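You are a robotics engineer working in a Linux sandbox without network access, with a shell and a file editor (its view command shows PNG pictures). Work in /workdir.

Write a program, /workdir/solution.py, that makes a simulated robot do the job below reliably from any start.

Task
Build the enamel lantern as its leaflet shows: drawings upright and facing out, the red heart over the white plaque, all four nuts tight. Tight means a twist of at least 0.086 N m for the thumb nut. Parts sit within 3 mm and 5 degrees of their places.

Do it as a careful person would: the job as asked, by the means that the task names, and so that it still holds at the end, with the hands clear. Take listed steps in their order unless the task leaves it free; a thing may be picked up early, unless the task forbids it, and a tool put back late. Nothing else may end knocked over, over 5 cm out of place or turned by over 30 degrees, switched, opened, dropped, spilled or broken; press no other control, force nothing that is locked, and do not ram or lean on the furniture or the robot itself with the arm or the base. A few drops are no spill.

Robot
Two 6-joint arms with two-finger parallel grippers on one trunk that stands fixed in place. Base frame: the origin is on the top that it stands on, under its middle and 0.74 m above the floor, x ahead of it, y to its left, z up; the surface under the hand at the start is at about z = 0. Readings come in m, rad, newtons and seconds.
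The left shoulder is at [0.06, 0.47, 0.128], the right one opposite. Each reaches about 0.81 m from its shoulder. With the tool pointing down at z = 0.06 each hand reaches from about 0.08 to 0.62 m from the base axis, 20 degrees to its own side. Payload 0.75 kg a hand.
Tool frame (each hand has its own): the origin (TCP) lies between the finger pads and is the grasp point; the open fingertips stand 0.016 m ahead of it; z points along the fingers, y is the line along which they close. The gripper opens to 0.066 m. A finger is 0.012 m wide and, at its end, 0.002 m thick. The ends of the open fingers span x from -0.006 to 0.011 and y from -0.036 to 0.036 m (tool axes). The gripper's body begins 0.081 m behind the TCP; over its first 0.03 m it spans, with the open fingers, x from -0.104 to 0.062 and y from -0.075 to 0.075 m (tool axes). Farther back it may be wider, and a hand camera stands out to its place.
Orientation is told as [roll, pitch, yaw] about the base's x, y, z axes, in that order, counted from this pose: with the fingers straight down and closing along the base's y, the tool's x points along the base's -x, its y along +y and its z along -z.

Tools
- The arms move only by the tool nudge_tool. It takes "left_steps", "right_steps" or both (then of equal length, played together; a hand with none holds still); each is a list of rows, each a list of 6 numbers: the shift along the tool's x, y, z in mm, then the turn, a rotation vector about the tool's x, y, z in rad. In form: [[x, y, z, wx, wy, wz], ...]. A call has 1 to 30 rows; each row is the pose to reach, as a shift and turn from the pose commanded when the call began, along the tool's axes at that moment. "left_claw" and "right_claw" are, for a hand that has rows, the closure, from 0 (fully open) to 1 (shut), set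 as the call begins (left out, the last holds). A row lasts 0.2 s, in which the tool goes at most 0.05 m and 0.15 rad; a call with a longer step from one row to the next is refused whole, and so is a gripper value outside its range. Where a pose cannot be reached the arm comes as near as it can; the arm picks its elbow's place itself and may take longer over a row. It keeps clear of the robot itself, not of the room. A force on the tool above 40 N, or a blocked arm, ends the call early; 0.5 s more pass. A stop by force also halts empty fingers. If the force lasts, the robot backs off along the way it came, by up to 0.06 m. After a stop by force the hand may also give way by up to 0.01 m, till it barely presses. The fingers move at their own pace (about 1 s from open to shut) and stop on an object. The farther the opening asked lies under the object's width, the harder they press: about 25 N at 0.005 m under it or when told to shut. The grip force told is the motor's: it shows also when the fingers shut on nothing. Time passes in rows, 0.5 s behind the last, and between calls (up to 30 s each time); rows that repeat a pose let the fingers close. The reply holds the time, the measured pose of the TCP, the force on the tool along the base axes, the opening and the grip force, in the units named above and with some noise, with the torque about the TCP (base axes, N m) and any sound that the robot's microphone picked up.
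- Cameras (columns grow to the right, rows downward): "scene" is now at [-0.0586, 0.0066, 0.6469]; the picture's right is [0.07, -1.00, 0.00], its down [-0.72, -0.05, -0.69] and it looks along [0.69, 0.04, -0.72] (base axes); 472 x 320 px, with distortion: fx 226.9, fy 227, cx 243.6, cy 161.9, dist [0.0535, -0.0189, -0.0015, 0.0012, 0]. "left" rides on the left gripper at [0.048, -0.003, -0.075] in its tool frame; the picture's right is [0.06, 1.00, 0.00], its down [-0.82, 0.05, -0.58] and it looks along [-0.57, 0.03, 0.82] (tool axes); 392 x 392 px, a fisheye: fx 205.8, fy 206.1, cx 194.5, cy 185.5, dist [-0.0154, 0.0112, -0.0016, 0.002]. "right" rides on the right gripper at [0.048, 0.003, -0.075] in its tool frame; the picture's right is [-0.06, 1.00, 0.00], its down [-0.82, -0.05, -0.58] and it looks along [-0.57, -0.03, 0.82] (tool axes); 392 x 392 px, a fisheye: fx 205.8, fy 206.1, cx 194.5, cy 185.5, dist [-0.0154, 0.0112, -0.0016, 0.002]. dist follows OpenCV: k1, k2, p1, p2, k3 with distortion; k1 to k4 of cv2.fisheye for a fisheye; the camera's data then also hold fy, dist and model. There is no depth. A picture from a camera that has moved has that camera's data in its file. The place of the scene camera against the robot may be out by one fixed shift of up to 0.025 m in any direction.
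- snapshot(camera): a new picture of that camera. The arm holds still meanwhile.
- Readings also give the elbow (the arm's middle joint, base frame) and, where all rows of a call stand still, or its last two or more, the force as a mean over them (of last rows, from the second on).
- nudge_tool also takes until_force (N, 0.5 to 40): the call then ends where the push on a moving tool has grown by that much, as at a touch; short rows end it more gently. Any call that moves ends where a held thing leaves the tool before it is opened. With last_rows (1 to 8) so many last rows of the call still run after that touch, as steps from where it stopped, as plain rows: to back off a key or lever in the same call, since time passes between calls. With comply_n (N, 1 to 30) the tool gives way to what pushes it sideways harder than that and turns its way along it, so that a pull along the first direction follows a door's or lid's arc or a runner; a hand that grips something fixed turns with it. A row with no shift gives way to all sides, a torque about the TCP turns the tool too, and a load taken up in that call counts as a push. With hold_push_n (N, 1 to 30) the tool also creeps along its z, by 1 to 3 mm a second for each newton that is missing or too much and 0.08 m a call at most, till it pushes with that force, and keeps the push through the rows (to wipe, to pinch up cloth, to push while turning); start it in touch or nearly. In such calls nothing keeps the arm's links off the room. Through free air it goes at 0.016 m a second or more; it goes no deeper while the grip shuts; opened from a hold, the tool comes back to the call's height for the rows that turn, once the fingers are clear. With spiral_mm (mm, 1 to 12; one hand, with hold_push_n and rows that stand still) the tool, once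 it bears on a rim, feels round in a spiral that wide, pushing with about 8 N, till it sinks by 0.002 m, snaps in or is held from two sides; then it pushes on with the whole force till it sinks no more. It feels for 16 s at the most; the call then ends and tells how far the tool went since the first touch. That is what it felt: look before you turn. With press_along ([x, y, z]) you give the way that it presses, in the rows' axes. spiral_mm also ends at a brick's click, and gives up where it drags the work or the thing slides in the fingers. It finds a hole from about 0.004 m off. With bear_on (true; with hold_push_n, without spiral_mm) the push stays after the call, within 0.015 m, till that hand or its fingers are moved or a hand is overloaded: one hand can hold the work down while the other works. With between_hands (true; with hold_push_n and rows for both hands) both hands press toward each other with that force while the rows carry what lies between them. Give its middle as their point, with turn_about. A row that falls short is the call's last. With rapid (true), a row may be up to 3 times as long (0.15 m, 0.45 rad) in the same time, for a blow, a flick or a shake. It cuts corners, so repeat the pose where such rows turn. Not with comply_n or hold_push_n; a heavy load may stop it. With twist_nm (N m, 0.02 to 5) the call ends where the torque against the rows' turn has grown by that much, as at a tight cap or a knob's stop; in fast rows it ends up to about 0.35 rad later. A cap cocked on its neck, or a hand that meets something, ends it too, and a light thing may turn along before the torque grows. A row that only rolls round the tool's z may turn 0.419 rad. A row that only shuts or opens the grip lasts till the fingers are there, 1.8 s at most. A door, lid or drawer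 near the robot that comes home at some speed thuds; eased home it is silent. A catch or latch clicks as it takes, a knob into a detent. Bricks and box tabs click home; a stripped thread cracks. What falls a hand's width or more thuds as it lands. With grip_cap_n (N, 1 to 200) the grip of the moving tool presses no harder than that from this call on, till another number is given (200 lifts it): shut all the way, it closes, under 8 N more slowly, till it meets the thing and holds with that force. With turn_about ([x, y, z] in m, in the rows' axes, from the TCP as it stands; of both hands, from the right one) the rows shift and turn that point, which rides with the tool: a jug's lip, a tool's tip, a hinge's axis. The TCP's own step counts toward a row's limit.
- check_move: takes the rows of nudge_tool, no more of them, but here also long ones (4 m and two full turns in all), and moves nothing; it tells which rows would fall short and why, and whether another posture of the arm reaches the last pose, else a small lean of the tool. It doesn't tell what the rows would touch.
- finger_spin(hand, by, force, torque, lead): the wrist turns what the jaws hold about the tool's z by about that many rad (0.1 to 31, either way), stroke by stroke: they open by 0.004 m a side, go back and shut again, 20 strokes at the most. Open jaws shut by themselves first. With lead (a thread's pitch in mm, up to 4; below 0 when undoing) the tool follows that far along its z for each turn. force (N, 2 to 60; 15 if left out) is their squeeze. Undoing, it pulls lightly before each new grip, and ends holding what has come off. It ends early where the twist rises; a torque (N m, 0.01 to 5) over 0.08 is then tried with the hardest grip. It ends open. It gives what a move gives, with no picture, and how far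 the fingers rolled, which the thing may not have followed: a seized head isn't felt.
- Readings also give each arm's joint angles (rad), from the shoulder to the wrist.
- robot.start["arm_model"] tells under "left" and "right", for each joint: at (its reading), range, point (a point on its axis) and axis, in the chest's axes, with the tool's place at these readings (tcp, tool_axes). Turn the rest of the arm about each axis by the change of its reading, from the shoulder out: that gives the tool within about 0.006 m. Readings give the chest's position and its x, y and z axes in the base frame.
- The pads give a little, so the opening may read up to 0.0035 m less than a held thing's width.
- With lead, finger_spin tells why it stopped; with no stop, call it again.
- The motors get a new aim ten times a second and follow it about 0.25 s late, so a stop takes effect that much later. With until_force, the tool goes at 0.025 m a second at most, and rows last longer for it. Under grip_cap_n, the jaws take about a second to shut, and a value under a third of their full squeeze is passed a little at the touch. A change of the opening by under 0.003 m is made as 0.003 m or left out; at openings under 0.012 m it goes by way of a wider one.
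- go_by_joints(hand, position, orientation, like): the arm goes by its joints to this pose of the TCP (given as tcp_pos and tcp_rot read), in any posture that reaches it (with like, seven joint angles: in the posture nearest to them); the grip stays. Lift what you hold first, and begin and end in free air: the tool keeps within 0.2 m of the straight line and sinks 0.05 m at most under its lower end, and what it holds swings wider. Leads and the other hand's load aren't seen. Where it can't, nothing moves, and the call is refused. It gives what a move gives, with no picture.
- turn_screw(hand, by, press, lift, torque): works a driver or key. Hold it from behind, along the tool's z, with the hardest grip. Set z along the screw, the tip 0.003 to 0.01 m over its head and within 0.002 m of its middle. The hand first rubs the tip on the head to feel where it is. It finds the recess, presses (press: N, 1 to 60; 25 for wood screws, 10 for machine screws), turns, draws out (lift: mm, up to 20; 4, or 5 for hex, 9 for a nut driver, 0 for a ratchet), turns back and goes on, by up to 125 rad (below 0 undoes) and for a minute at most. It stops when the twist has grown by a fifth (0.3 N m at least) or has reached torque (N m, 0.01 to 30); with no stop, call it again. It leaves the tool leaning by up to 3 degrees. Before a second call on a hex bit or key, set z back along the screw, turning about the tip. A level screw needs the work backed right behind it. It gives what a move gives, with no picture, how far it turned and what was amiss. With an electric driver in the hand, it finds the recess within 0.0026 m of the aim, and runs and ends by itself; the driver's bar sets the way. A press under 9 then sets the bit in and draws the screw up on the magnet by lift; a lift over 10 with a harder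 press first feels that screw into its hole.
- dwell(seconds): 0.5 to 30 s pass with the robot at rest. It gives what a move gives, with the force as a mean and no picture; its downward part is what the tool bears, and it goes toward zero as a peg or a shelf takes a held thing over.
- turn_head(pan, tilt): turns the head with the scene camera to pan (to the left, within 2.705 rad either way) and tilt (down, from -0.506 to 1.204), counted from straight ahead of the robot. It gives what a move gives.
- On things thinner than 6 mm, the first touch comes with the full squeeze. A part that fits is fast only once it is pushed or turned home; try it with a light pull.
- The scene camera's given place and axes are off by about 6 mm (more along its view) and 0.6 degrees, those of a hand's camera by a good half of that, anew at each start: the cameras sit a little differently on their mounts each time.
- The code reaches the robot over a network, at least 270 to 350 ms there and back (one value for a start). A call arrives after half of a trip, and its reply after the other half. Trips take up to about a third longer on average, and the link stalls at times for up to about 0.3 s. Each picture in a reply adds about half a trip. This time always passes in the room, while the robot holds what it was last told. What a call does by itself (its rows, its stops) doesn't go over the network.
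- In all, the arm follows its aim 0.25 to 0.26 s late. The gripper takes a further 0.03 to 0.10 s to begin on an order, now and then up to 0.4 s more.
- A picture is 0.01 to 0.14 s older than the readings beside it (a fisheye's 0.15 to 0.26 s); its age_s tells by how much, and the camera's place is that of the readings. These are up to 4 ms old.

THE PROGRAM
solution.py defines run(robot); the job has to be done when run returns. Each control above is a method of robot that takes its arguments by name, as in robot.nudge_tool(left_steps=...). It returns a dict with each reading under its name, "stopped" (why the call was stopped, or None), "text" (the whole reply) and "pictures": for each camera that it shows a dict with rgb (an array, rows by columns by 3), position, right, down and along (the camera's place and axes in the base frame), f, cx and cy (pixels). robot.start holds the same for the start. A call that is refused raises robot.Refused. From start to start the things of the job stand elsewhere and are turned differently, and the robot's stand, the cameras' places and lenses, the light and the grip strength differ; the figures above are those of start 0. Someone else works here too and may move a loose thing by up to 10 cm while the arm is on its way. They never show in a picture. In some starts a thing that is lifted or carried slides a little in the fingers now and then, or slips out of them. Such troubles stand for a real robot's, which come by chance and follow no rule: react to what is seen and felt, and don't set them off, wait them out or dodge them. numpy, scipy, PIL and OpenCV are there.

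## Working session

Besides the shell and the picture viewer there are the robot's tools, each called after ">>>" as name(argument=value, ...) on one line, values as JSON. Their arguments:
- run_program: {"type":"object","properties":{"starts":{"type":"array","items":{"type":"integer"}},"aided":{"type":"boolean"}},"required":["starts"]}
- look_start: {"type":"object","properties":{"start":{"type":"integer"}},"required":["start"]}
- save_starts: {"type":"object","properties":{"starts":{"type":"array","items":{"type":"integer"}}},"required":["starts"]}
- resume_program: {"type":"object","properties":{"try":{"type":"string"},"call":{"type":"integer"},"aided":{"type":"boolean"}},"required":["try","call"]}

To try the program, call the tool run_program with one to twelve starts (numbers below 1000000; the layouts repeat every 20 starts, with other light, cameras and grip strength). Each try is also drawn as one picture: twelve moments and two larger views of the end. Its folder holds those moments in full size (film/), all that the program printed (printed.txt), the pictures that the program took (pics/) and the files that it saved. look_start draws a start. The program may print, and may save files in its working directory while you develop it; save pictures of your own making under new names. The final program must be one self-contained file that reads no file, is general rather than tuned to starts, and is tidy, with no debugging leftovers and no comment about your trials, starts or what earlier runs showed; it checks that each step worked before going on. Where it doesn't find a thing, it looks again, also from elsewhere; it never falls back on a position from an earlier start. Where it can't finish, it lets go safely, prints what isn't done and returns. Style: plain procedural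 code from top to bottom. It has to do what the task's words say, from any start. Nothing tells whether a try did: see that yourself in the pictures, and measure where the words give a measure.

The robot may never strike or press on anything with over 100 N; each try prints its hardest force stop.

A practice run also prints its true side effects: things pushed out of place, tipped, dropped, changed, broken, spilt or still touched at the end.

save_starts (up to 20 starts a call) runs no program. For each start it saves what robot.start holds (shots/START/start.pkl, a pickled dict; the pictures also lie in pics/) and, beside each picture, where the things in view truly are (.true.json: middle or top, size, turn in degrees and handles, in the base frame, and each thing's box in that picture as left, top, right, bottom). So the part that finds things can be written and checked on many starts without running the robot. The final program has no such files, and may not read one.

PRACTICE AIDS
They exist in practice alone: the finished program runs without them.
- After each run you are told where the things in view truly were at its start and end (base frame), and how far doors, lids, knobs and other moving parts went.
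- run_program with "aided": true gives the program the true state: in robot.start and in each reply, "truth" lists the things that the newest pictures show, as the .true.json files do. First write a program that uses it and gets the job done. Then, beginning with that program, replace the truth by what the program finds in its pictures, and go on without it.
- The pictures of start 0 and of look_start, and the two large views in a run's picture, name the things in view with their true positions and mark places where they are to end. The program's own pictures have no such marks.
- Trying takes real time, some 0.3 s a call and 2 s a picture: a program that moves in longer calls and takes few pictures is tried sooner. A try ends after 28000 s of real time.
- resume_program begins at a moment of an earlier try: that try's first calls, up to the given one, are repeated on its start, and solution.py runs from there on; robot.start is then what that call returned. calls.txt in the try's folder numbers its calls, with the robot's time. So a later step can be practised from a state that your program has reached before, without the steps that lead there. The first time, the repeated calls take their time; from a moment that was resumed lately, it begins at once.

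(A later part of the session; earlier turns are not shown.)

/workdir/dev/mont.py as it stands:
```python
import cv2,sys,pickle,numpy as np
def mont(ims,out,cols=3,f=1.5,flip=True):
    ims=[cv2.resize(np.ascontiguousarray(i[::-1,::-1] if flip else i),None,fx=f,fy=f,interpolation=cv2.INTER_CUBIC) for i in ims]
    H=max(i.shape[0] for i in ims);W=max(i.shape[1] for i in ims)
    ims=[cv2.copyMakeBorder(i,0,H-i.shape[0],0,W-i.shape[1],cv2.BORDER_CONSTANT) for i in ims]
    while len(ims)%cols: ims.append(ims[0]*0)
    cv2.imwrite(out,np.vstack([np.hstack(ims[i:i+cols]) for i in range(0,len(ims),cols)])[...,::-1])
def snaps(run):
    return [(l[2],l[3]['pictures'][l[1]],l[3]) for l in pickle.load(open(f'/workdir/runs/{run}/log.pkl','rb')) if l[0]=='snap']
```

>>> run_program(starts=[0,1,3,5,6,7,10,11,16,17,18,19], aided=true)

```text
start 0: the program ran to its end; ended at 1908 s after 780 calls; force stops 1, the hardest at 40 N; side effects: none; picture: runs/032_start0/film.png
truly, at the start (base frame, m): lantern base middle [0.33, 0.01, 0.057], turned -90.0 degrees; candle cup middle [0.35, 0.135, 0.011], turned 90.0 degrees; tea light middle [0.355, 0.215, 0.015], turned 90.0 degrees; grooved post middle [0.44, 0.125, 0.058], turned -90.0 degrees; grooved post middle [0.44, 0.185, 0.058], turned -90.0 degrees; grooved post middle [0.44, 0.245, 0.058], turned -90.0 degrees; grooved post middle [0.44, 0.305, 0.058], turned -90.0 degrees; red heart panel middle [0.449, -0.23, 0.045], turned -90.0 degrees; yellow star panel middle [0.383, -0.13, 0.045], turned -90.0 degrees; green leaf panel middle [0.383, -0.23, 0.045], turned -90.0 degrees; blue flower panel middle [0.449, -0.13, 0.045], turned -90.0 degrees; top frame middle [0.28, -0.175, 0.019],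 turned -90.0 degrees; copper dome middle [0.35, 0.3, 0.024], turned 90.0 degrees; thumb nut middle [0.265, 0.125, 0.014], turned 90.0 degrees; thumb nut middle [0.265, 0.185, 0.014], turned 90.0 degrees; thumb nut middle [0.265, 0.245, 0.014], turned 90.0 degrees
truly, at the end (base frame, m): lantern base middle [0.14, 0.014, 0.054], turned -69.0 degrees; candle cup middle [0.141, 0.012, 0.027], turned 165.0 degrees; grooved post middle [0.131, 0.054, 0.013], turned 21.0 degrees; grooved post middle [0.118, 0.049, 0.093], turned 21.0 degrees; grooved post middle [0.16, -0.023, 0.013], turned 21.0 degrees; grooved post middle [0.148, -0.027, 0.094], turned 21.0 degrees; red heart panel middle [0.142, 0.014, 0.012], turned -69.0 degrees; yellow star panel middle [0.147, -0.028, 0.052], turned -161.0 degrees; green leaf panel middle [0.377, -0.231, 0.045], turned -90.0 degrees; blue flower panel middle [0.093, -0.006, 0.016], turned -69.0 degrees; top frame middle [0.28, -0.175, 0.019], turned -90.0 degrees; copper dome middle [0.35, 0.3, 0.024], turned 90.0 degrees; thumb nut middle [0.265, 0.125, 0.014], turned 90.0 degrees; thumb nut middle [0.265, 0.185, 0.014], turned 90.0 degrees; thumb nut middle [0.265, 0.245, 0.014], turned 90.0 degrees; thumb nut middle [0.445, 0.382, 0.008], turned -63.0 degrees
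the cup would not enter its seat
the cup would not enter its seat
the cup would not enter its seat
the light is not where it was
the blue is not where it was
the blue is not where it was
no hand can take the blue to its seat
no hand can take the blue to its seat
the blue is not where it was
the blue is not where it was
the blue is not where it was
could not fit the blue
Not done: blue, green, frame, nut, nut, nut, nut, dome

start 1: the program ran to its end; ended at 1220 s after 562 calls; force stops 0; side effects: none; picture: runs/032_start1/film.png
truly, at the start (base frame, m): lantern base middle [0.33, -0.04, 0.057], turned -90.0 degrees; candle cup middle [0.367, 0.073, 0.011], turned -74.0 degrees; tea light middle [0.355, 0.165, 0.015], turned 90.0 degrees; grooved post middle [0.44, 0.075, 0.058], turned -90.0 degrees; grooved post middle [0.44, 0.135, 0.058], turned -90.0 degrees; grooved post middle [0.44, 0.195, 0.058], turned -90.0 degrees; grooved post middle [0.44, 0.255, 0.058], turned -90.0 degrees; red heart panel middle [0.449, -0.28, 0.045], turned -90.0 degrees; yellow star panel middle [0.383, -0.18, 0.045], turned -90.0 degrees; green leaf panel middle [0.383, -0.28, 0.045], turned -90.0 degrees; blue flower panel middle [0.449, -0.18, 0.045], turned -90.0 degrees; top frame middle [0.28, -0.225, 0.019], turned -90.0 degrees; copper dome middle [0.248, 0.353, 0.018], turned -99.0 degrees; thumb nut middle [0.265, 0.075, 0.014], turned 90.0 degrees; thumb nut middle [0.265, 0.135, 0.014], turned 90.0 degrees; thumb nut middle [0.265, 0.195, 0.014], turned 90.0 degrees
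truly, at the end (base frame, m): lantern base middle [0.301, -0.042, 0.057], turned -91.0 degrees; tea light middle [0.301, -0.042, 0.032], turned 44.0 degrees; grooved post middle [0.262, 0.0, 0.057], turned -91.0 degrees; grooved post middle [0.343, -0.002, 0.057], turned 178.0 degrees; grooved post middle [0.26, -0.082, 0.057], turned 179.0 degrees; grooved post middle [0.342, -0.084, 0.057], turned 179.0 degrees; red heart panel middle [0.261, -0.04, 0.059], turned -91.0 degrees; yellow star panel middle [0.301, -0.083, 0.059], turned -1.0 degrees; green leaf panel middle [0.343, -0.042, 0.059], turned 89.0 degrees; blue flower panel middle [0.303, -0.001, 0.059], turned 178.0 degrees; top frame middle [0.349, -0.495, 0.004], turned -164.0 degrees; copper dome middle [0.248, 0.353, 0.018], turned -99.0 degrees; thumb nut middle [0.265, 0.075, 0.014], turned 90.0 degrees; thumb nut middle [0.265, 0.135, 0.014], turned 90.0 degrees; thumb nut middle [0.265, 0.195, 0.014], turned 90.0 degrees; thumb nut middle [0.344, 0.244, 0.014], turned -97.0 degrees
the frame would not enter its seat
the frame would not enter its seat
the frame would not enter its seat
the frame would not enter its seat
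the frame would not enter its seat
the frame is no longer in the right hand
the frame is not where it was
could not fit the frame
Not done: frame, nut, nut, nut, nut, dome

start 3: the program ran to its end; ended at 1868 s after 886 calls; force stops 0; side effects: none; picture: runs/032_start3/film.png
truly, at the start (base frame, m): lantern base middle [0.288, -0.007, 0.057], turned -88.0 degrees; candle cup middle [0.309, 0.1, 0.011], turned -97.0 degrees; tea light middle [0.31, 0.17, 0.015], turned 42.0 degrees; grooved post middle [0.394, 0.112, 0.058], turned -88.0 degrees; grooved post middle [0.391, 0.172, 0.058], turned -88.0 degrees; grooved post middle [0.389, 0.232, 0.058], turned -88.0 degrees; grooved post middle [0.386, 0.292, 0.058], turned -88.0 degrees; red heart panel middle [0.417, -0.242, 0.045], turned -88.0 degrees; yellow star panel middle [0.347, -0.145, 0.045], turned -88.0 degrees; green leaf panel middle [0.351, -0.245, 0.045], turned -88.0 degrees; blue flower panel middle [0.413, -0.143, 0.045], turned -88.0 degrees; top frame middle [0.246, -0.194, 0.019], turned -88.0 degrees; copper dome middle [0.413, 0.412, 0.018], turned 114.0 degrees; thumb nut middle [0.219, 0.105, 0.014], turned 92.0 degrees; thumb nut middle [0.216, 0.165, 0.014], turned 92.0 degrees; thumb nut middle [0.223, 0.234, 0.014], turned 51.0 degrees
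truly, at the end (base frame, m): lantern base middle [0.289, -0.007, 0.057], turned -88.0 degrees; tea light middle [0.288, -0.008, 0.032], turned -3.0 degrees; grooved post middle [0.246, 0.032, 0.057], turned -88.0 degrees; grooved post middle [0.328, 0.036, 0.057], turned -88.0 degrees; grooved post middle [0.25, -0.05, 0.057], turned -178.0 degrees; grooved post middle [0.332, -0.046, 0.057], turned -178.0 degrees; red heart panel middle [0.249, -0.009, 0.059], turned -87.0 degrees; yellow star panel middle [0.291, -0.048, 0.059], turned 2.0 degrees; green leaf panel middle [0.33, -0.004, 0.059], turned 93.0 degrees; blue flower panel middle [0.287, 0.034, 0.059], turned -178.0 degrees; top frame middle [0.248, -0.191, 0.019], turned -87.0 degrees; copper dome middle [0.413, 0.412, 0.018], turned 114.0 degrees; thumb nut middle [0.219, 0.105, 0.014], turned 92.0 degrees; thumb nut middle [0.217, 0.165, 0.014], turned 92.0 degrees; thumb nut middle [0.223, 0.234, 0.014], turned 51.0 degrees; thumb nut middle [0.273, 0.363, 0.008], turned 149.0 degrees
the cup would not enter its seat
the cup would not enter its seat
the cup would not enter its seat
the light is not where it was
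the frame would not enter its seat
the frame would not enter its seat
the frame would not enter its seat
the frame would not enter its seat
the frame would not enter its seat
the frame would not enter its seat
the frame would not enter its seat
could not fit the frame
Not done: frame, nut, nut, nut, nut, dome

start 5: the program ran to its end; ended at 1339 s after 588 calls; force stops 3, the hardest at 40 N; side effects: none; picture: runs/032_start5/film.png
truly, at the start (base frame, m): lantern base middle [0.234, 0.003, 0.057], turned -88.0 degrees; candle cup middle [0.251, 0.128, 0.011], turned 92.0 degrees; tea light middle [0.272, 0.207, 0.015], turned 100.0 degrees; grooved post middle [0.341, 0.121, 0.058], turned -88.0 degrees; grooved post middle [0.339, 0.181, 0.058], turned -88.0 degrees; grooved post middle [0.338, 0.241, 0.058], turned -88.0 degrees; grooved post middle [0.336, 0.301, 0.058], turned -88.0 degrees; red heart panel middle [0.359, -0.234, 0.045], turned -88.0 degrees; yellow star panel middle [0.29, -0.136, 0.045], turned -88.0 degrees; green leaf panel middle [0.293, -0.235, 0.045], turned -88.0 degrees; blue flower panel middle [0.356, -0.134, 0.045], turned -88.0 degrees; top frame middle [0.189, -0.183, 0.019], turned -88.0 degrees; copper dome middle [0.349, 0.4, 0.018], turned -86.0 degrees; thumb nut middle [0.166, 0.116, 0.014], turned 92.0 degrees; thumb nut middle [0.164, 0.176, 0.014], turned 92.0 degrees; thumb nut middle [0.213, 0.214, 0.014], turned 87.0 degrees
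truly, at the end (base frame, m): lantern base middle [0.235, 0.005, 0.057], turned -88.0 degrees; tea light middle [0.234, 0.005, 0.032], turned 28.0 degrees; grooved post middle [0.193, 0.045, 0.057], turned -88.0 degrees; grooved post middle [0.275, 0.047, 0.057], turned -88.0 degrees; grooved post middle [0.195, -0.037, 0.057], turned -89.0 degrees; grooved post middle [0.277, -0.035, 0.057], turned -178.0 degrees; red heart panel middle [0.194, 0.004, 0.059], turned -88.0 degrees; yellow star panel middle [0.236, -0.036, 0.059], turned 2.0 degrees; green leaf panel middle [0.276, 0.005, 0.059], turned 92.0 degrees; blue flower panel middle [0.234, 0.046, 0.059], turned -178.0 degrees; top frame middle [0.192, -0.182, 0.019], turned -89.0 degrees; copper dome middle [0.349, 0.4, 0.018], turned -86.0 degrees; thumb nut middle [0.166, 0.117, 0.014], turned 92.0 degrees; thumb nut middle [0.164, 0.176, 0.014], turned 92.0 degrees; thumb nut middle [0.213, 0.215, 0.014], turned 87.0 degrees; thumb nut middle [0.264, 0.391, 0.008], turned 10.0 degrees
the red would not enter its seat
the red would not enter its seat
the red would not enter its seat
the frame would not enter its seat
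the frame would not enter its seat
the frame would not enter its seat
the frame is not where it was
the frame is not where it was
the frame is not where it was
the frame is not where it was
could not fit the frame
Not done: frame, nut, nut, nut, nut, dome

start 6: the program ran to its end; ended at 375 s after 108 calls; force stops 0; side effects: none; picture: runs/032_start6/film.png
truly, at the start (base frame, m): lantern base middle [0.339, -0.051, 0.057], turned -91.0 degrees; candle cup middle [0.362, 0.073, 0.011], turned 89.0 degrees; tea light middle [0.351, 0.17, 0.015], turned 7.0 degrees; grooved post middle [0.452, 0.061, 0.058], turned -91.0 degrees; grooved post middle [0.454, 0.121, 0.058], turned -91.0 degrees; grooved post middle [0.455, 0.181, 0.058], turned -91.0 degrees; grooved post middle [0.457, 0.241, 0.058], turned -91.0 degrees; red heart panel middle [0.451, -0.294, 0.045], turned -91.0 degrees; yellow star panel middle [0.388, -0.193, 0.045], turned -91.0 degrees; green leaf panel middle [0.385, -0.293, 0.045], turned -91.0 degrees; blue flower panel middle [0.454, -0.194, 0.045], turned -91.0 degrees; top frame middle [0.284, -0.235, 0.019], turned -91.0 degrees; copper dome middle [0.362, 0.339, 0.018], turned 151.0 degrees; thumb nut middle [0.277, 0.065, 0.014], turned 89.0 degrees; thumb nut middle [0.279, 0.125, 0.014], turned 89.0 degrees; thumb nut middle [0.28, 0.185, 0.014], turned 89.0 degrees
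truly, at the end (base frame, m): lantern base middle [0.31, -0.056, 0.057], turned -94.0 degrees; candle cup middle [0.082, -0.054, 0.005], turned 42.0 degrees; tea light middle [0.351, 0.17, 0.015], turned 7.0 degrees; grooved post middle [0.452, 0.061, 0.058], turned -91.0 degrees; grooved post middle [0.454, 0.121, 0.058], turned -91.0 degrees; grooved post middle [0.455, 0.181, 0.058], turned -91.0 degrees; grooved post middle [0.457, 0.241, 0.058], turned -91.0 degrees; red heart panel middle [0.451, -0.294, 0.045], turned -91.0 degrees; yellow star panel middle [0.388, -0.193, 0.045], turned -91.0 degrees; green leaf panel middle [0.385, -0.293, 0.045], turned -91.0 degrees; blue flower panel middle [0.454, -0.194, 0.045], turned -91.0 degrees; top frame middle [0.284, -0.235, 0.019], turned -91.0 degrees; copper dome middle [0.362, 0.339, 0.018], turned 151.0 degrees; thumb nut middle [0.277, 0.065, 0.014], turned 89.0 degrees; thumb nut middle [0.279, 0.125, 0.014], turned 89.0 degrees; thumb nut middle [0.28, 0.185, 0.014], turned 89.0 degrees
the cup is not where it was
no hand can take the cup to its seat
no hand can take the cup to its seat
no hand can take the cup to its seat
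no hand can take the cup to its seat
no hand can take the cup to its seat
no hand can take the cup to its seat
could not fit the cup
Not done: cup, light, post, post, post, post, yellow, red, blue, green, frame, nut, nut, nut, nut, dome

start 7: the program ran to its end; ended at 1358 s after 641 calls; force stops 0; side effects: none; picture: runs/032_start7/film.png
truly, at the start (base frame, m): lantern base middle [0.341, -0.042, 0.057], turned -90.0 degrees; candle cup middle [0.361, 0.083, 0.011], turned 90.0 degrees; tea light middle [0.383, 0.183, 0.015], turned 81.0 degrees; grooved post middle [0.451, 0.073, 0.058], turned -90.0 degrees; grooved post middle [0.451, 0.133, 0.058], turned -90.0 degrees; grooved post middle [0.45, 0.193, 0.058], turned -90.0 degrees; grooved post middle [0.45, 0.253, 0.058], turned -90.0 degrees; red heart panel middle [0.461, -0.282, 0.045], turned -90.0 degrees; yellow star panel middle [0.394, -0.182, 0.045], turned -90.0 degrees; green leaf panel middle [0.395, -0.282, 0.045], turned -90.0 degrees; blue flower panel middle [0.46, -0.182, 0.045], turned -90.0 degrees; top frame middle [0.292, -0.227, 0.019], turned -90.0 degrees; copper dome middle [0.245, 0.352, 0.018], turned 81.0 degrees; thumb nut middle [0.276, 0.073, 0.014], turned 90.0 degrees; thumb nut middle [0.327, 0.143, 0.014], turned 145.0 degrees; thumb nut middle [0.275, 0.193, 0.014], turned 90.0 degrees
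truly, at the end (base frame, m): lantern base middle [0.312, -0.046, 0.057], turned -92.0 degrees; tea light middle [0.311, -0.046, 0.032], turned 21.0 degrees; grooved post middle [0.273, -0.003, 0.057], turned -91.0 degrees; grooved post middle [0.355, -0.006, 0.057], turned 178.0 degrees; grooved post middle [0.269, -0.086, 0.057], turned 178.0 degrees; grooved post middle [0.352, -0.088, 0.057], turned 177.0 degrees; red heart panel middle [0.271, -0.044, 0.059], turned -92.0 degrees; yellow star panel middle [0.311, -0.087, 0.059], turned -2.0 degrees; green leaf panel middle [0.354, -0.046, 0.059], turned 88.0 degrees; blue flower panel middle [0.314, -0.004, 0.059], turned 178.0 degrees; top frame middle [0.293, -0.226, 0.019], turned -90.0 degrees; copper dome middle [0.245, 0.352, 0.018], turned 81.0 degrees; thumb nut middle [0.276, 0.073, 0.014], turned 90.0 degrees; thumb nut middle [0.327, 0.143, 0.014], turned 145.0 degrees; thumb nut middle [0.275, 0.193, 0.014], turned 90.0 degrees; thumb nut middle [0.209, 0.248, 0.008], turned 56.0 degrees
the frame would not enter its seat
the frame would not enter its seat
the frame would not enter its seat
the frame would not enter its seat
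the frame would not enter its seat
the frame would not enter its seat
the frame would not enter its seat
could not fit the frame
Not done: frame, nut, nut, nut, nut, dome

start 10: the program ran to its end; ended at 1254 s after 574 calls; force stops 0; side effects: none; picture: runs/032_start10/film.png
truly, at the start (base frame, m): lantern base middle [0.23, -0.04, 0.057], turned -90.0 degrees; candle cup middle [0.266, 0.079, 0.011], turned -29.0 degrees; tea light middle [0.255, 0.165, 0.015], turned 90.0 degrees; grooved post middle [0.34, 0.075, 0.058], turned -90.0 degrees; grooved post middle [0.34, 0.135, 0.058], turned -90.0 degrees; grooved post middle [0.34, 0.195, 0.058], turned -90.0 degrees; grooved post middle [0.34, 0.255, 0.058], turned -90.0 degrees; red heart panel middle [0.349, -0.28, 0.045], turned -90.0 degrees; yellow star panel middle [0.283, -0.18, 0.045], turned -90.0 degrees; green leaf panel middle [0.283, -0.28, 0.045], turned -90.0 degrees; blue flower panel middle [0.349, -0.18, 0.045], turned -90.0 degrees; top frame middle [0.18, -0.225, 0.019], turned -90.0 degrees; copper dome middle [0.211, 0.308, 0.023], turned -75.0 degrees; thumb nut middle [0.165, 0.075, 0.014], turned 90.0 degrees; thumb nut middle [0.145, 0.202, 0.014], turned -3.0 degrees; thumb nut middle [0.254, 0.215, 0.014], turned -177.0 degrees
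truly, at the end (base frame, m): lantern base middle [0.23, -0.039, 0.057], turned -90.0 degrees; tea light middle [0.23, -0.039, 0.032], turned 81.0 degrees; grooved post middle [0.189, 0.002, 0.057], turned -89.0 degrees; grooved post middle [0.271, 0.003, 0.057], turned -90.0 degrees; grooved post middle [0.19, -0.08, 0.057], turned -91.0 degrees; grooved post middle [0.272, -0.08, 0.057], turned -90.0 degrees; red heart panel middle [0.19, -0.039, 0.059], turned -89.0 degrees; yellow star panel middle [0.231, -0.08, 0.059], turned 0.0 degrees; green leaf panel middle [0.272, -0.038, 0.059], turned 91.0 degrees; blue flower panel middle [0.23, 0.003, 0.059], turned 180.0 degrees; top frame middle [0.18, -0.224, 0.019], turned -90.0 degrees; copper dome middle [0.211, 0.309, 0.023], turned -75.0 degrees; thumb nut middle [0.165, 0.075, 0.014], turned 90.0 degrees; thumb nut middle [0.145, 0.202, 0.014], turned -3.0 degrees; thumb nut middle [0.254, 0.215, 0.014], turned -177.0 degrees; thumb nut middle [0.19, 0.231, 0.014], turned -116.0 degrees
the light is not where it was
the frame would not enter its seat
the frame would not enter its seat
the frame would not enter its seat
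the frame would not enter its seat
the frame would not enter its seat
the frame would not enter its seat
the frame would not enter its seat
could not fit the frame
Not done: frame, nut, nut, nut, nut, dome

start 11: the program ran to its end; ended at 1389 s after 629 calls; force stops 0; side effects: none; picture: runs/032_start11/film.png
truly, at the start (base frame, m): lantern base middle [0.33, -0.04, 0.057], turned -90.0 degrees; candle cup middle [0.357, 0.091, 0.011], turned 107.0 degrees; tea light middle [0.35, 0.201, 0.015], turned -39.0 degrees; grooved post middle [0.44, 0.075, 0.058], turned -90.0 degrees; grooved post middle [0.44, 0.135, 0.058], turned -90.0 degrees; grooved post middle [0.44, 0.195, 0.058], turned -90.0 degrees; grooved post middle [0.44, 0.255, 0.058], turned -90.0 degrees; red heart panel middle [0.449, -0.28, 0.045], turned -90.0 degrees; yellow star panel middle [0.383, -0.18, 0.045], turned -90.0 degrees; green leaf panel middle [0.383, -0.28, 0.045], turned -90.0 degrees; blue flower panel middle [0.449, -0.18, 0.045], turned -90.0 degrees; top frame middle [0.28, -0.225, 0.019], turned -90.0 degrees; copper dome middle [0.413, 0.35, 0.018], turned 104.0 degrees; thumb nut middle [0.265, 0.075, 0.014], turned 90.0 degrees; thumb nut middle [0.265, 0.135, 0.014], turned 90.0 degrees; thumb nut middle [0.265, 0.195, 0.014], turned 90.0 degrees
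truly, at the end (base frame, m): lantern base middle [0.302, -0.042, 0.057], turned -92.0 degrees; tea light middle [0.303, -0.041, 0.032], turned -79.0 degrees; grooved post middle [0.262, 0.0, 0.057], turned 178.0 degrees; grooved post middle [0.344, -0.002, 0.057], turned 178.0 degrees; grooved post middle [0.26, -0.082, 0.057], turned 178.0 degrees; grooved post middle [0.342, -0.084, 0.057], turned 178.0 degrees; red heart panel middle [0.261, -0.041, 0.059], turned -91.0 degrees; yellow star panel middle [0.301, -0.082, 0.059], turned -2.0 degrees; green leaf panel middle [0.343, -0.043, 0.059], turned 88.0 degrees; blue flower panel middle [0.303, -0.001, 0.059], turned 179.0 degrees; top frame middle [0.283, -0.222, 0.019], turned -90.0 degrees; copper dome middle [0.413, 0.35, 0.018], turned 104.0 degrees; thumb nut middle [0.265, 0.075, 0.014], turned 90.0 degrees; thumb nut middle [0.265, 0.135, 0.014], turned 90.0 degrees; thumb nut middle [0.265, 0.195, 0.014], turned 90.0 degrees; thumb nut middle [0.289, 0.326, 0.008], turned -170.0 degrees
the frame would not enter its seat
the frame would not enter its seat
the frame would not enter its seat
the frame would not enter its seat
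the frame would not enter its seat
the frame would not enter its seat
the frame would not enter its seat
could not fit the frame
Not done: frame, nut, nut, nut, nut, dome

start 16: the program ran to its end; ended at 1847 s after 873 calls; force stops 0; side effects: none; picture: runs/032_start16/film.png
truly, at the start (base frame, m): lantern base middle [0.28, 0.01, 0.057], turned -90.0 degrees; candle cup middle [0.3, 0.135, 0.011], turned 90.0 degrees; tea light middle [0.288, 0.223, 0.015], turned -169.0 degrees; grooved post middle [0.39, 0.125, 0.058], turned -90.0 degrees; grooved post middle [0.39, 0.185, 0.058], turned -90.0 degrees; grooved post middle [0.39, 0.245, 0.058], turned -90.0 degrees; grooved post middle [0.39, 0.305, 0.058], turned -90.0 degrees; red heart panel middle [0.399, -0.23, 0.045], turned -90.0 degrees; yellow star panel middle [0.333, -0.13, 0.045], turned -90.0 degrees; green leaf panel middle [0.333, -0.23, 0.045], turned -90.0 degrees; blue flower panel middle [0.399, -0.13, 0.045], turned -90.0 degrees; top frame middle [0.23, -0.175, 0.019], turned -90.0 degrees; copper dome middle [0.251, 0.361, 0.022], turned 161.0 degrees; thumb nut middle [0.215, 0.125, 0.014], turned 90.0 degrees; thumb nut middle [0.333, 0.276, 0.014], turned 153.0 degrees; thumb nut middle [0.215, 0.245, 0.014], turned 90.0 degrees
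truly, at the end (base frame, m): lantern base middle [0.281, 0.01, 0.057], turned -90.0 degrees; tea light middle [0.281, 0.01, 0.032], turned 145.0 degrees; grooved post middle [0.24, 0.051, 0.057], turned -91.0 degrees; grooved post middle [0.322, 0.051, 0.057], turned -90.0 degrees; grooved post middle [0.239, -0.031, 0.057], turned -90.0 degrees; grooved post middle [0.322, -0.031, 0.057], turned 180.0 degrees; red heart panel middle [0.24, 0.01, 0.059], turned -90.0 degrees; yellow star panel middle [0.281, -0.031, 0.059], turned 0.0 degrees; green leaf panel middle [0.322, 0.011, 0.059], turned 90.0 degrees; blue flower panel middle [0.28, 0.051, 0.059], turned 180.0 degrees; top frame middle [0.23, -0.175, 0.019], turned -90.0 degrees; copper dome middle [0.251, 0.362, 0.022], turned 161.0 degrees; thumb nut middle [0.215, 0.125, 0.014], turned 90.0 degrees; thumb nut middle [0.333, 0.276, 0.014], turned 153.0 degrees; thumb nut middle [0.215, 0.245, 0.014], turned 90.0 degrees; thumb nut middle [0.181, 0.292, 0.014], turned -95.0 degrees
the cup would not enter its seat
the cup would not enter its seat
the cup would not enter its seat
the frame would not enter its seat
the frame would not enter its seat
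the frame would not enter its seat
the frame would not enter its seat
the frame would not enter its seat
the frame would not enter its seat
the frame would not enter its seat
could not fit the frame
Not done: frame, nut, nut, nut, nut, dome

start 17: the program ran to its end; ended at 1405 s after 618 calls; force stops 0; side effects: none; picture: runs/032_start17/film.png
truly, at the start (base frame, m): lantern base middle [0.33, -0.04, 0.057], turned -90.0 degrees; candle cup middle [0.35, 0.085, 0.011], turned 90.0 degrees; tea light middle [0.366, 0.169, 0.015], turned 86.0 degrees; grooved post middle [0.44, 0.075, 0.058], turned -90.0 degrees; grooved post middle [0.44, 0.135, 0.058], turned -90.0 degrees; grooved post middle [0.44, 0.195, 0.058], turned -90.0 degrees; grooved post middle [0.44, 0.255, 0.058], turned -90.0 degrees; red heart panel middle [0.449, -0.28, 0.045], turned -90.0 degrees; yellow star panel middle [0.383, -0.18, 0.045], turned -90.0 degrees; green leaf panel middle [0.383, -0.28, 0.045], turned -90.0 degrees; blue flower panel middle [0.449, -0.18, 0.045], turned -90.0 degrees; top frame middle [0.28, -0.225, 0.019], turned -90.0 degrees; copper dome middle [0.447, 0.347, 0.018], turned 133.0 degrees; thumb nut middle [0.265, 0.075, 0.014], turned 90.0 degrees; thumb nut middle [0.265, 0.135, 0.014], turned 90.0 degrees; thumb nut middle [0.265, 0.195, 0.014], turned 90.0 degrees
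truly, at the end (base frame, m): lantern base middle [0.279, -0.034, 0.057], turned -110.0 degrees; grooved post middle [0.254, 0.019, 0.057], turned -110.0 degrees; grooved post middle [0.331, -0.01, 0.057], turned -20.0 degrees; grooved post middle [0.226, -0.059, 0.057], turned -110.0 degrees; grooved post middle [0.303, -0.087, 0.057], turned 160.0 degrees; red heart panel middle [0.24, -0.02, 0.059], turned -110.0 degrees; yellow star panel middle [0.265, -0.073, 0.059], turned -21.0 degrees; green leaf panel middle [0.317, -0.048, 0.059], turned 70.0 degrees; blue flower panel middle [0.293, 0.005, 0.059], turned 160.0 degrees; top frame middle [0.278, -0.034, 0.098], turned -111.0 degrees; copper dome middle [0.447, 0.347, 0.018], turned 133.0 degrees; thumb nut middle [0.265, 0.075, 0.014], turned 90.0 degrees; thumb nut middle [0.265, 0.135, 0.014], turned 90.0 degrees; thumb nut middle [0.265, 0.195, 0.014], turned 90.0 degrees; thumb nut middle [0.345, 0.344, 0.008], turned -146.0 degrees; lantern board middle [0.35, -0.04, 0.008], turned -90.0 degrees
the cup would not enter its seat
the grip on the cup is not right
the frame would not enter its seat
the frame would not enter its seat
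the frame would not enter its seat
the right hand cannot reach [0.3 0.1 0.1]
the right hand cannot reach [0.3 0.1 0.1]
the right hand cannot reach [0.3 0.1 0.1]
the right hand cannot reach [0.3 0.1 0.1]
the right hand cannot reach [0.3 0.1 0.1]
the right hand cannot reach [0.3 0.1 0.1]
the right hand cannot reach [0.3 0.1 0.1]
could not fit the nut
the right hand cannot reach [0.3 0.1 0.1]
the right hand cannot reach [0.3 0.1 0.1]
Not done: nut, nut, nut, nut, dome

start 18: the program ran to its end; ended at 1283 s after 582 calls; force stops 0; side effects: none; picture: runs/032_start18/film.png
truly, at the start (base frame, m): lantern base middle [0.23, 0.01, 0.057], turned -90.0 degrees; candle cup middle [0.229, 0.108, 0.011], turned 80.0 degrees; tea light middle [0.262, 0.241, 0.015], turned -129.0 degrees; grooved post middle [0.34, 0.125, 0.058], turned -90.0 degrees; grooved post middle [0.34, 0.185, 0.058], turned -90.0 degrees; grooved post middle [0.34, 0.245, 0.058], turned -90.0 degrees; grooved post middle [0.34, 0.305, 0.058], turned -90.0 degrees; red heart panel middle [0.349, -0.23, 0.045], turned -90.0 degrees; yellow star panel middle [0.283, -0.13, 0.045], turned -90.0 degrees; green leaf panel middle [0.283, -0.23, 0.045], turned -90.0 degrees; blue flower panel middle [0.349, -0.13, 0.045], turned -90.0 degrees; top frame middle [0.18, -0.175, 0.019], turned -90.0 degrees; copper dome middle [0.132, 0.337, 0.023], turned -98.0 degrees; thumb nut middle [0.165, 0.125, 0.014], turned 90.0 degrees; thumb nut middle [0.165, 0.185, 0.014], turned 90.0 degrees; thumb nut middle [0.262, 0.174, 0.014], turned -112.0 degrees
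truly, at the end (base frame, m): lantern base middle [0.23, 0.012, 0.057], turned -90.0 degrees; tea light middle [0.23, 0.012, 0.032], turned -173.0 degrees; grooved post middle [0.189, 0.053, 0.057], turned -90.0 degrees; grooved post middle [0.271, 0.053, 0.057], turned -90.0 degrees; grooved post middle [0.189, -0.029, 0.057], turned 178.0 degrees; grooved post middle [0.271, -0.03, 0.057], turned 179.0 degrees; red heart panel middle [0.189, 0.012, 0.059], turned -91.0 degrees; yellow star panel middle [0.23, -0.029, 0.059], turned 0.0 degrees; green leaf panel middle [0.271, 0.012, 0.059], turned 90.0 degrees; blue flower panel middle [0.23, 0.053, 0.059], turned 180.0 degrees; top frame middle [0.185, -0.173, 0.019], turned -91.0 degrees; copper dome middle [0.131, 0.338, 0.023], turned -98.0 degrees; thumb nut middle [0.165, 0.125, 0.014], turned 90.0 degrees; thumb nut middle [0.165, 0.185, 0.014], turned 90.0 degrees; thumb nut middle [0.262, 0.174, 0.014], turned -112.0 degrees; thumb nut middle [0.224, 0.379, 0.008], turned -77.0 degrees
the frame would not enter its seat
the frame would not enter its seat
the frame would not enter its seat
the frame would not enter its seat
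the frame would not enter its seat
the frame would not enter its seat
the frame would not enter its seat
could not fit the frame
Not done: frame, nut, nut, nut, nut, dome

start 19: the program ran to its end; ended at 1395 s after 623 calls; force stops 0; side effects: none; picture: runs/032_start19/film.png
truly, at the start (base frame, m): lantern base middle [0.33, -0.04, 0.057], turned -90.0 degrees; candle cup middle [0.35, 0.085, 0.011], turned 90.0 degrees; tea light middle [0.362, 0.171, 0.015], turned -172.0 degrees; grooved post middle [0.44, 0.075, 0.058], turned -90.0 degrees; grooved post middle [0.44, 0.135, 0.058], turned -90.0 degrees; grooved post middle [0.44, 0.195, 0.058], turned -90.0 degrees; grooved post middle [0.44, 0.255, 0.058], turned -90.0 degrees; red heart panel middle [0.449, -0.28, 0.045], turned -90.0 degrees; yellow star panel middle [0.383, -0.18, 0.045], turned -90.0 degrees; green leaf panel middle [0.383, -0.28, 0.045], turned -90.0 degrees; blue flower panel middle [0.449, -0.18, 0.045], turned -90.0 degrees; top frame middle [0.28, -0.225, 0.019], turned -90.0 degrees; copper dome middle [0.339, 0.317, 0.022], turned 32.0 degrees; thumb nut middle [0.265, 0.075, 0.014], turned 90.0 degrees; thumb nut middle [0.314, 0.15, 0.014], turned -29.0 degrees; thumb nut middle [0.265, 0.195, 0.014], turned 90.0 degrees
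truly, at the end (base frame, m): lantern base middle [0.301, -0.04, 0.057], turned -91.0 degrees; tea light middle [0.302, -0.04, 0.032], turned 141.0 degrees; grooved post middle [0.261, 0.001, 0.057], turned -90.0 degrees; grooved post middle [0.343, 0.001, 0.057], turned -91.0 degrees; grooved post middle [0.259, -0.08, 0.057], turned 178.0 degrees; grooved post middle [0.342, -0.081, 0.057], turned 179.0 degrees; red heart panel middle [0.261, -0.039, 0.059], turned -91.0 degrees; yellow star panel middle [0.301, -0.081, 0.059], turned 0.0 degrees; green leaf panel middle [0.343, -0.04, 0.059], turned 89.0 degrees; blue flower panel middle [0.302, 0.001, 0.059], turned 179.0 degrees; top frame middle [0.283, -0.221, 0.019], turned -90.0 degrees; copper dome middle [0.339, 0.317, 0.022], turned 32.0 degrees; thumb nut middle [0.265, 0.075, 0.014], turned 90.0 degrees; thumb nut middle [0.314, 0.15, 0.014], turned -29.0 degrees; thumb nut middle [0.265, 0.195, 0.014], turned 90.0 degrees; thumb nut middle [0.27, 0.335, 0.008], turned 175.0 degrees
the light is not where it was
the frame would not enter its seat
the frame would not enter its seat
the frame would not enter its seat
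the frame would not enter its seat
the frame would not enter its seat
the frame would not enter its seat
the frame would not enter its seat
could not fit the frame
Not done: frame, nut, nut, nut, nut, dome
```

```bash
cd /workdir; for s in 0 1 3 5 6 7 10 11 16 17 18 19; do echo -n "$s: "; grep -h "cpu" runs/032_start$s/log.txt | cut -c1-80; done; awk '/CHECKPOINT frame/{p=1} p' runs/032_start10/log.txt | grep -E "pic|line_up|FAIL|seen" | sed -E 's/ +/ /g' | cut -c1-140 | head -24; grep wall runs/032_start10/log.txt | tr '\n' ' '
```

```text
0: [780 1908s] cpu 118.891362104 wall 2626.333982229233
1: [562 1220s] cpu 75.430206067 wall 2105.5694596767426
3: [886 1868s] cpu 119.289158944 wall 2898.3138592243195
5: [588 1339s] cpu 80.21148676899999 wall 2130.69522356987
6: [108 375s] cpu 148.870642958 wall 497.79183626174927
7: [641 1358s] cpu 83.802109299 wall 2237.8966381549835
10: [574 1254s] cpu 73.005314453 wall 2157.6851720809937
11: [629 1388s] cpu 78.76854501 wall 2217.5766394138336
16: [873 1847s] cpu 118.051704961 wall 2982.120751142502
17: [618 1405s] cpu 82.264015739 wall 2242.08025097847
18: [582 1283s] cpu 71.430701224 wall 2173.69868850708
19: [623 1395s] cpu 84.62560599700001 wall 2306.2354407310486
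[390 899s] pic right frame=0.58
[392 902s] pic right frame=0.59
[396 912s] pic right frame=0.68
[398 917s] pic right frame=0.70
[400 919s] pic right post2=0.22 frame=0.74
[402 921s] pic right frame=0.74
[404 924s] pic right post2=0.31 frame=0.73
[406 926s] pic right post2=0.19 frame=0.75
[407 928s] FAIL the frame would not enter its seat
[413 940s] pic scene base=0.77 post1=0.68 post2=0.83 post3=0.72 post4=0.68 dome=0.56 nut1=0.93 nut2=0.88 nut3=0.87 nut4=0.88
[416 948s] pic right frame=0.71
[418 950s] pic right frame=0.72
[420 952s] pic right frame=0.74
[422 955s] pic right base=0.78 frame=0.74
[424 957s] pic right frame=0.73
[426 960s] pic right frame=0.72
[427 962s] FAIL the frame would not enter its seat
[433 973s] pic scene base=0.77 post1=0.65 post2=0.83 post3=0.72 post4=0.68 dome=0.56 nut1=0.93 nut2=0.88 nut3=0.87 nut4=0.89
[436 982s] pic right frame=0.71
[438 984s] pic right frame=0.73
[440 986s] pic right post2=0.31 frame=0.70
[442 988s] pic right post2=0.35 frame=0.70
[444 991s] pic right frame=0.72
[445 993s] FAIL the frame would not enter its seat
[30 72s] wall 76 [74 170s] wall 211 [107 252s] wall 338 [137 316s] wall 480 [171 391s] wall 632 [199 453s] wall 761 [234 528s] wall 922 [273 619s] wall 1120 [315 718s] wall 1341 [355 815s] wall 1547 [388 895s] wall 1737 [574 1254s] cpu 73.005314453 wall 2157.6851720809937 
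```

```bash
cd /workdir; cat dev/ov.py dev/ovc.py; awk '/CHECKPOINT cup/{p=1} /CHECKPOINT light/{p=0} p' runs/032_start16/log.txt | grep -E "pic|line_up|FAIL|seen|dipped|placed|home" | sed -E 's/ +/ /g' | cut -c1-170 | head -60
```

```text
"""usage: ov.py run call,call,.. [f] [crop u0,v0,u1,v1] [raw]"""
import sys,glob,pickle,os; sys.path.insert(0,'/workdir/dev')
import numpy as np,cv2, lantern as L, dbg
from mont import mont
np.set_printoptions(precision=2,suppress=True,linewidth=200)
def load(run,n):
    fs=sorted(glob.glob(f'/workdir/runs/{run}/ov/*.pkl'),key=lambda f:int(os.path.basename(f)[:-4])); ns=[int(os.path.basename(f)[:-4]) for f in fs]
    d=pickle.load(open(fs[ns.index(n)],'rb'))
    L.STATE.clear(); L.STATE.update(d['S']); L.FRAMES.clear(); L.FRAMES.update(d['F']); L.ARMS.clear(); L.ARMS.update(d['A'])
    L.SEATS.update(d.get('E',{}))
    for k,f in L.FRAMES.items():
        if f['solids']: f['solids']=L.RACKED[k] if k in L.RACKED and not f['parent'] else L.SHAPES[L.kind(k)]
    pic=d['pic']; pic['rgb']=cv2.imdecode(pic['png'],1)
    pic['image']=cv2.GaussianBlur(pic['rgb'].astype(np.float32),(0,0),0.6)
    pic['blind']=np.zeros(pic['rgb'].shape[:2],bool) if d['cam']=='scene' else L.blind_spots(pic,d['cam'])
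    return pic,d
def calls(run): return sorted(int(os.path.basename(f)[:-4]) for f in glob.glob(f'/workdir/runs/{run}/ov/*.pkl'))
if __name__=='__main__':
    f=float(sys.argv[3]) if len(sys.argv)>3 else 2; ims=[]
    for item in sys.argv[2].split(','):
        run,n=(item.split(':') if ':' in item else (sys.argv[1],item))
        pic,d=load(run,int(n)); im=dbg.overlay(pic,[] if 'raw' in sys.argv else d['names'],f)
        if d['cam']!='scene': im=np.ascontiguousarray(im[::-1,::-1])
        if len(sys.argv)>4 and ',' in sys.argv[4]: a=(np.array(eval(sys.argv[4]))*f).astype(int); im=np.ascontiguousarray(im[a[1]:a[3],a[0]:a[2]])
        cv2.putText(im,str(n),(5,20),0,.7,(255,255,0),2); ims.append(im)
    mont(ims,'/workdir/tmp/a.png',cols=min(len(ims),max(1,1700//ims[0].shape[1])),f=1,flip=False)
"""usage: ovc.py run call:name,... [size] [cols]; crops round a part: raw and overlay"""
import sys; sys.path.insert(0,'/workdir/dev')
from ov import *
def crop(pic,names,size,raw=False,margin=8):
    uv=np.vstack([L.in_picture(pic,L.where(n),np.vstack([s['edges'] for s in L.FRAMES[n]['solids']]))['uv'] for n in names[:1]]); uv=np.clip(uv,0,391)
    c=((uv.min(0)+uv.max(0))/2); r=(uv.max(0)-uv.min(0)).max()/2+margin; f=int(size/2/r)+1
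    im=dbg.overlay(pic,[] if raw else names,f); im=cv2.copyMakeBorder(im,*[200*f]*4,0); a=((c-r+200)*f).astype(int); b=((c+r+200)*f).astype(int)
    return np.ascontiguousarray(cv2.resize(im[a[1]:b[1],a[0]:b[0]],(size,size),interpolation=cv2.INTER_AREA)[::-1,::-1])
if __name__=='__main__':
    ims=[]; size=int(sys.argv[3]) if len(sys.argv)>3 else 330
    for item in sys.argv[2].split(','):
        *run,n,name=item.split(':'); pic,d=load(run[0] if run else sys.argv[1],int(n)); raw=name.endswith('!'); names=name.rstrip('!').replace('_',' ').split('+')
        im=crop(pic,names,size,raw); cv2.putText(im,n,(5,20),0,.6,(255,255,0),2); ims.append(im)
    mont(ims,'/workdir/tmp/a.png',cols=min(len(ims),int(sys.argv[4]) if len(sys.argv)>4 else 1600//size),f=1,flip=False)
[33 81s] pic left cup=0.60
[35 84s] pic left cup=0.53
[40 98s] pic left cup=0.63
[42 103s] pic left base=0.68 cup=0.79
[44 106s] line_up cup [-0. -0.2 -8.9 3.5 3.6 0.3] sd [ 0.2 0.4 0.9 34.5 6.6 6.8]
[44 106s] pic left base=0.68 cup=0.48
[46 111s] line_up cup [-1.1 -0.3 0. 1.2 -0.4 -2.7] sd [ 0.2 0.3 0.7 30.4 6.6 6.8]
[46 111s] pic left base=0.63 cup=0.48
[48 115s] line_up cup [ 1.3 -2.8 1.9 -10.6 -3.1 1. ] sd [ 0.2 0.4 0.8 33.5 6.5 6.8]
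[48 115s] pic left base=0.62 cup=0.49
[50 119s] line_up cup [-0.4 0.2 1.5 10.6 -3.9 0.6] sd [ 0.2 0.4 0.8 33.5 6.5 6.9]
[50 119s] pic left base=0.61 cup=0.52
[51 122s] dipped -1.1245463326978702
[52 122s] seen NOT IN -1.2555757388657451 [ 0.5 -0.3 2.2 -5.1 6. -0.9] base[-2.6 1.6 -0.7]([0.28, 0.01, 0.057], [0.006, 0.109], -90.0, 0) cup[-3.1 2.3 2.1]([0.281, 0.009,
[52 122s] pic left base=0.59 cup=0.51
[54 127s] pic left base=0.69 cup=0.77
[56 131s] line_up cup [ 0.2 -0.2 -14.9 0.5 4.3 4.1] sd [ 0.2 0.3 0.6 23.4 6.4 7. ]
[56 131s] pic left base=0.69 cup=0.55
[58 135s] line_up cup [ 1.3 -1.1 1.5 -7.4 -4.1 -4.7] sd [ 0.2 0.3 0.5 21.9 6.4 7. ]
[58 135s] pic left base=0.60 cup=0.50
[60 140s] line_up cup [ 1.6 -1.3 1. -3.6 -4. -2.1] sd [ 0.2 0.3 0.5 20.8 6.4 7. ]
[60 140s] pic left base=0.61 cup=0.47
[62 144s] line_up cup [ 0.4 -1.8 1.4 -6.1 -3.9 0.1] sd [ 0.2 0.3 0.5 21.1 6.4 7.1]
[62 144s] pic left base=0.62 cup=0.43
[64 148s] line_up cup [-0.9 -0.4 0.4 1.3 -2.2 0.2] sd [ 0.2 0.3 0.5 21.3 6.4 7.1]
[64 148s] pic left base=0.60 cup=0.46
[65 152s] dipped -1.3600312618557922
[66 152s] seen NOT IN -1.3592707775281943 [ 1. 0.2 2.1 4.1 5.8 -1.2] base[-2.5 1.5 -0.7]([0.28, 0.01, 0.057], [0.006, 0.109], -90.0, 0) cup[-2.5 1.7 2.9]([0.281, 0.01, 0.
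[66 152s] pic left base=0.60 cup=0.38
[68 157s] pic left base=0.71 cup=0.78
[70 161s] line_up cup [ 2.8 0.2 -10.7 -1.1 1.3 0.2] sd [ 0.2 0.2 0.5 18.8 6.4 7.2]
[70 161s] pic left base=0.69 cup=0.52
[72 165s] line_up cup [ 0.5 1.1 0.9 -0. -0. 6.8] sd [ 0.2 0.2 0.5 18. 6.3 7.3]
[72 165s] pic left base=0.62 cup=0.57
[74 169s] line_up cup [-1.2 -0.9 2.6 -2. -1.1 2.3] sd [ 0.2 0.3 0.5 18.2 6.4 7.3]
[74 169s] pic left base=0.61 cup=0.40
[76 174s] line_up cup [ 0.2 -0.9 0.3 -0.5 -3.5 -0.5] sd [ 0.2 0.2 0.5 17.8 6.4 7.3]
[76 174s] pic left base=0.61 cup=0.45
[77 177s] dipped -1.0895922829624458
[78 177s] seen NOT IN -1.1849886957227451 [-0.4 0.9 2.3 10. 5.2 -1.3] base[-2.5 1.4 -0.7]([0.28, 0.01, 0.057], [0.006, 0.109], -90.0, 0) cup[-2.9 1.4 3.1]([0.28, 0.011, 0
[78 177s] pic left base=0.60 cup=0.37
[80 182s] pic left base=0.74 cup=0.78
[82 186s] line_up cup [ 0. 0.7 -11.4 5.8 1.3 1.3] sd [ 0.2 0.2 0.5 16.4 6.3 7.4]
[82 186s] pic left base=0.69 cup=0.55
[84 190s] line_up cup [-0.1 1. -1.8 4.1 3.4 1.4] sd [ 0.2 0.2 0.5 16.2 6.3 7.5]
[84 190s] pic left base=0.66 cup=0.45
[86 194s] line_up cup [ 0.6 -2.7 1.9 -12.3 -6.1 -5.3] sd [ 0.2 0.3 0.5 16.4 6.3 7.5]
[86 194s] pic left base=0.62 cup=0.45
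[88 198s] line_up cup [ 1.4 0.3 0.6 -1. -0.6 -2.9] sd [ 0.2 0.2 0.5 16.2 6.3 7.5]
[88 198s] pic left base=0.63 cup=0.48
[90 203s] line_up cup [-0.8 -1.1 -1.1 -1.2 -3.4 2.5] sd [ 0.2 0.3 0.5 16.4 6.3 7.6]
[90 203s] pic left base=0.63 cup=0.36
[92 207s] line_up cup [ 0.6 -0.8 0.4 -5.6 0.4 -2.1] sd [ 0.2 0.2 0.5 16.2 6.4 7.6]
[92 207s] pic left base=0.60 cup=0.49
[93 210s] dipped -1.041735568081362
[94 210s] seen NOT IN -1.2242454481576457 [-0.2 -0.5 2.3 8.4 1.6 2.2] base[-2.6 1.4 -0.7]([0.28, 0.01, 0.057], [0.006, 0.109], -90.0, 0) cup[-2.8 1.9 2.1]([0.28, 0.009, 0
[94 210s] pic left base=0.62 cup=0.48
[96 215s] pic left base=0.70 cup=0.73
[98 219s] line_up cup [ 1.4 -1.7 -9.2 -1.5 -0.6 -0.7] sd [ 0.2 0.3 0.5 15.6 6.3 7.7]
[98 219s] pic left base=0.64 cup=0.39
```

```bash
cd /workdir; python dev/ovc.py 032_start16 '35:cup!,35:cup,40:cup!,40:cup,42:cup!,42:cup,52:cup!,52:cup' 400 4
```

```text
(no output)
```

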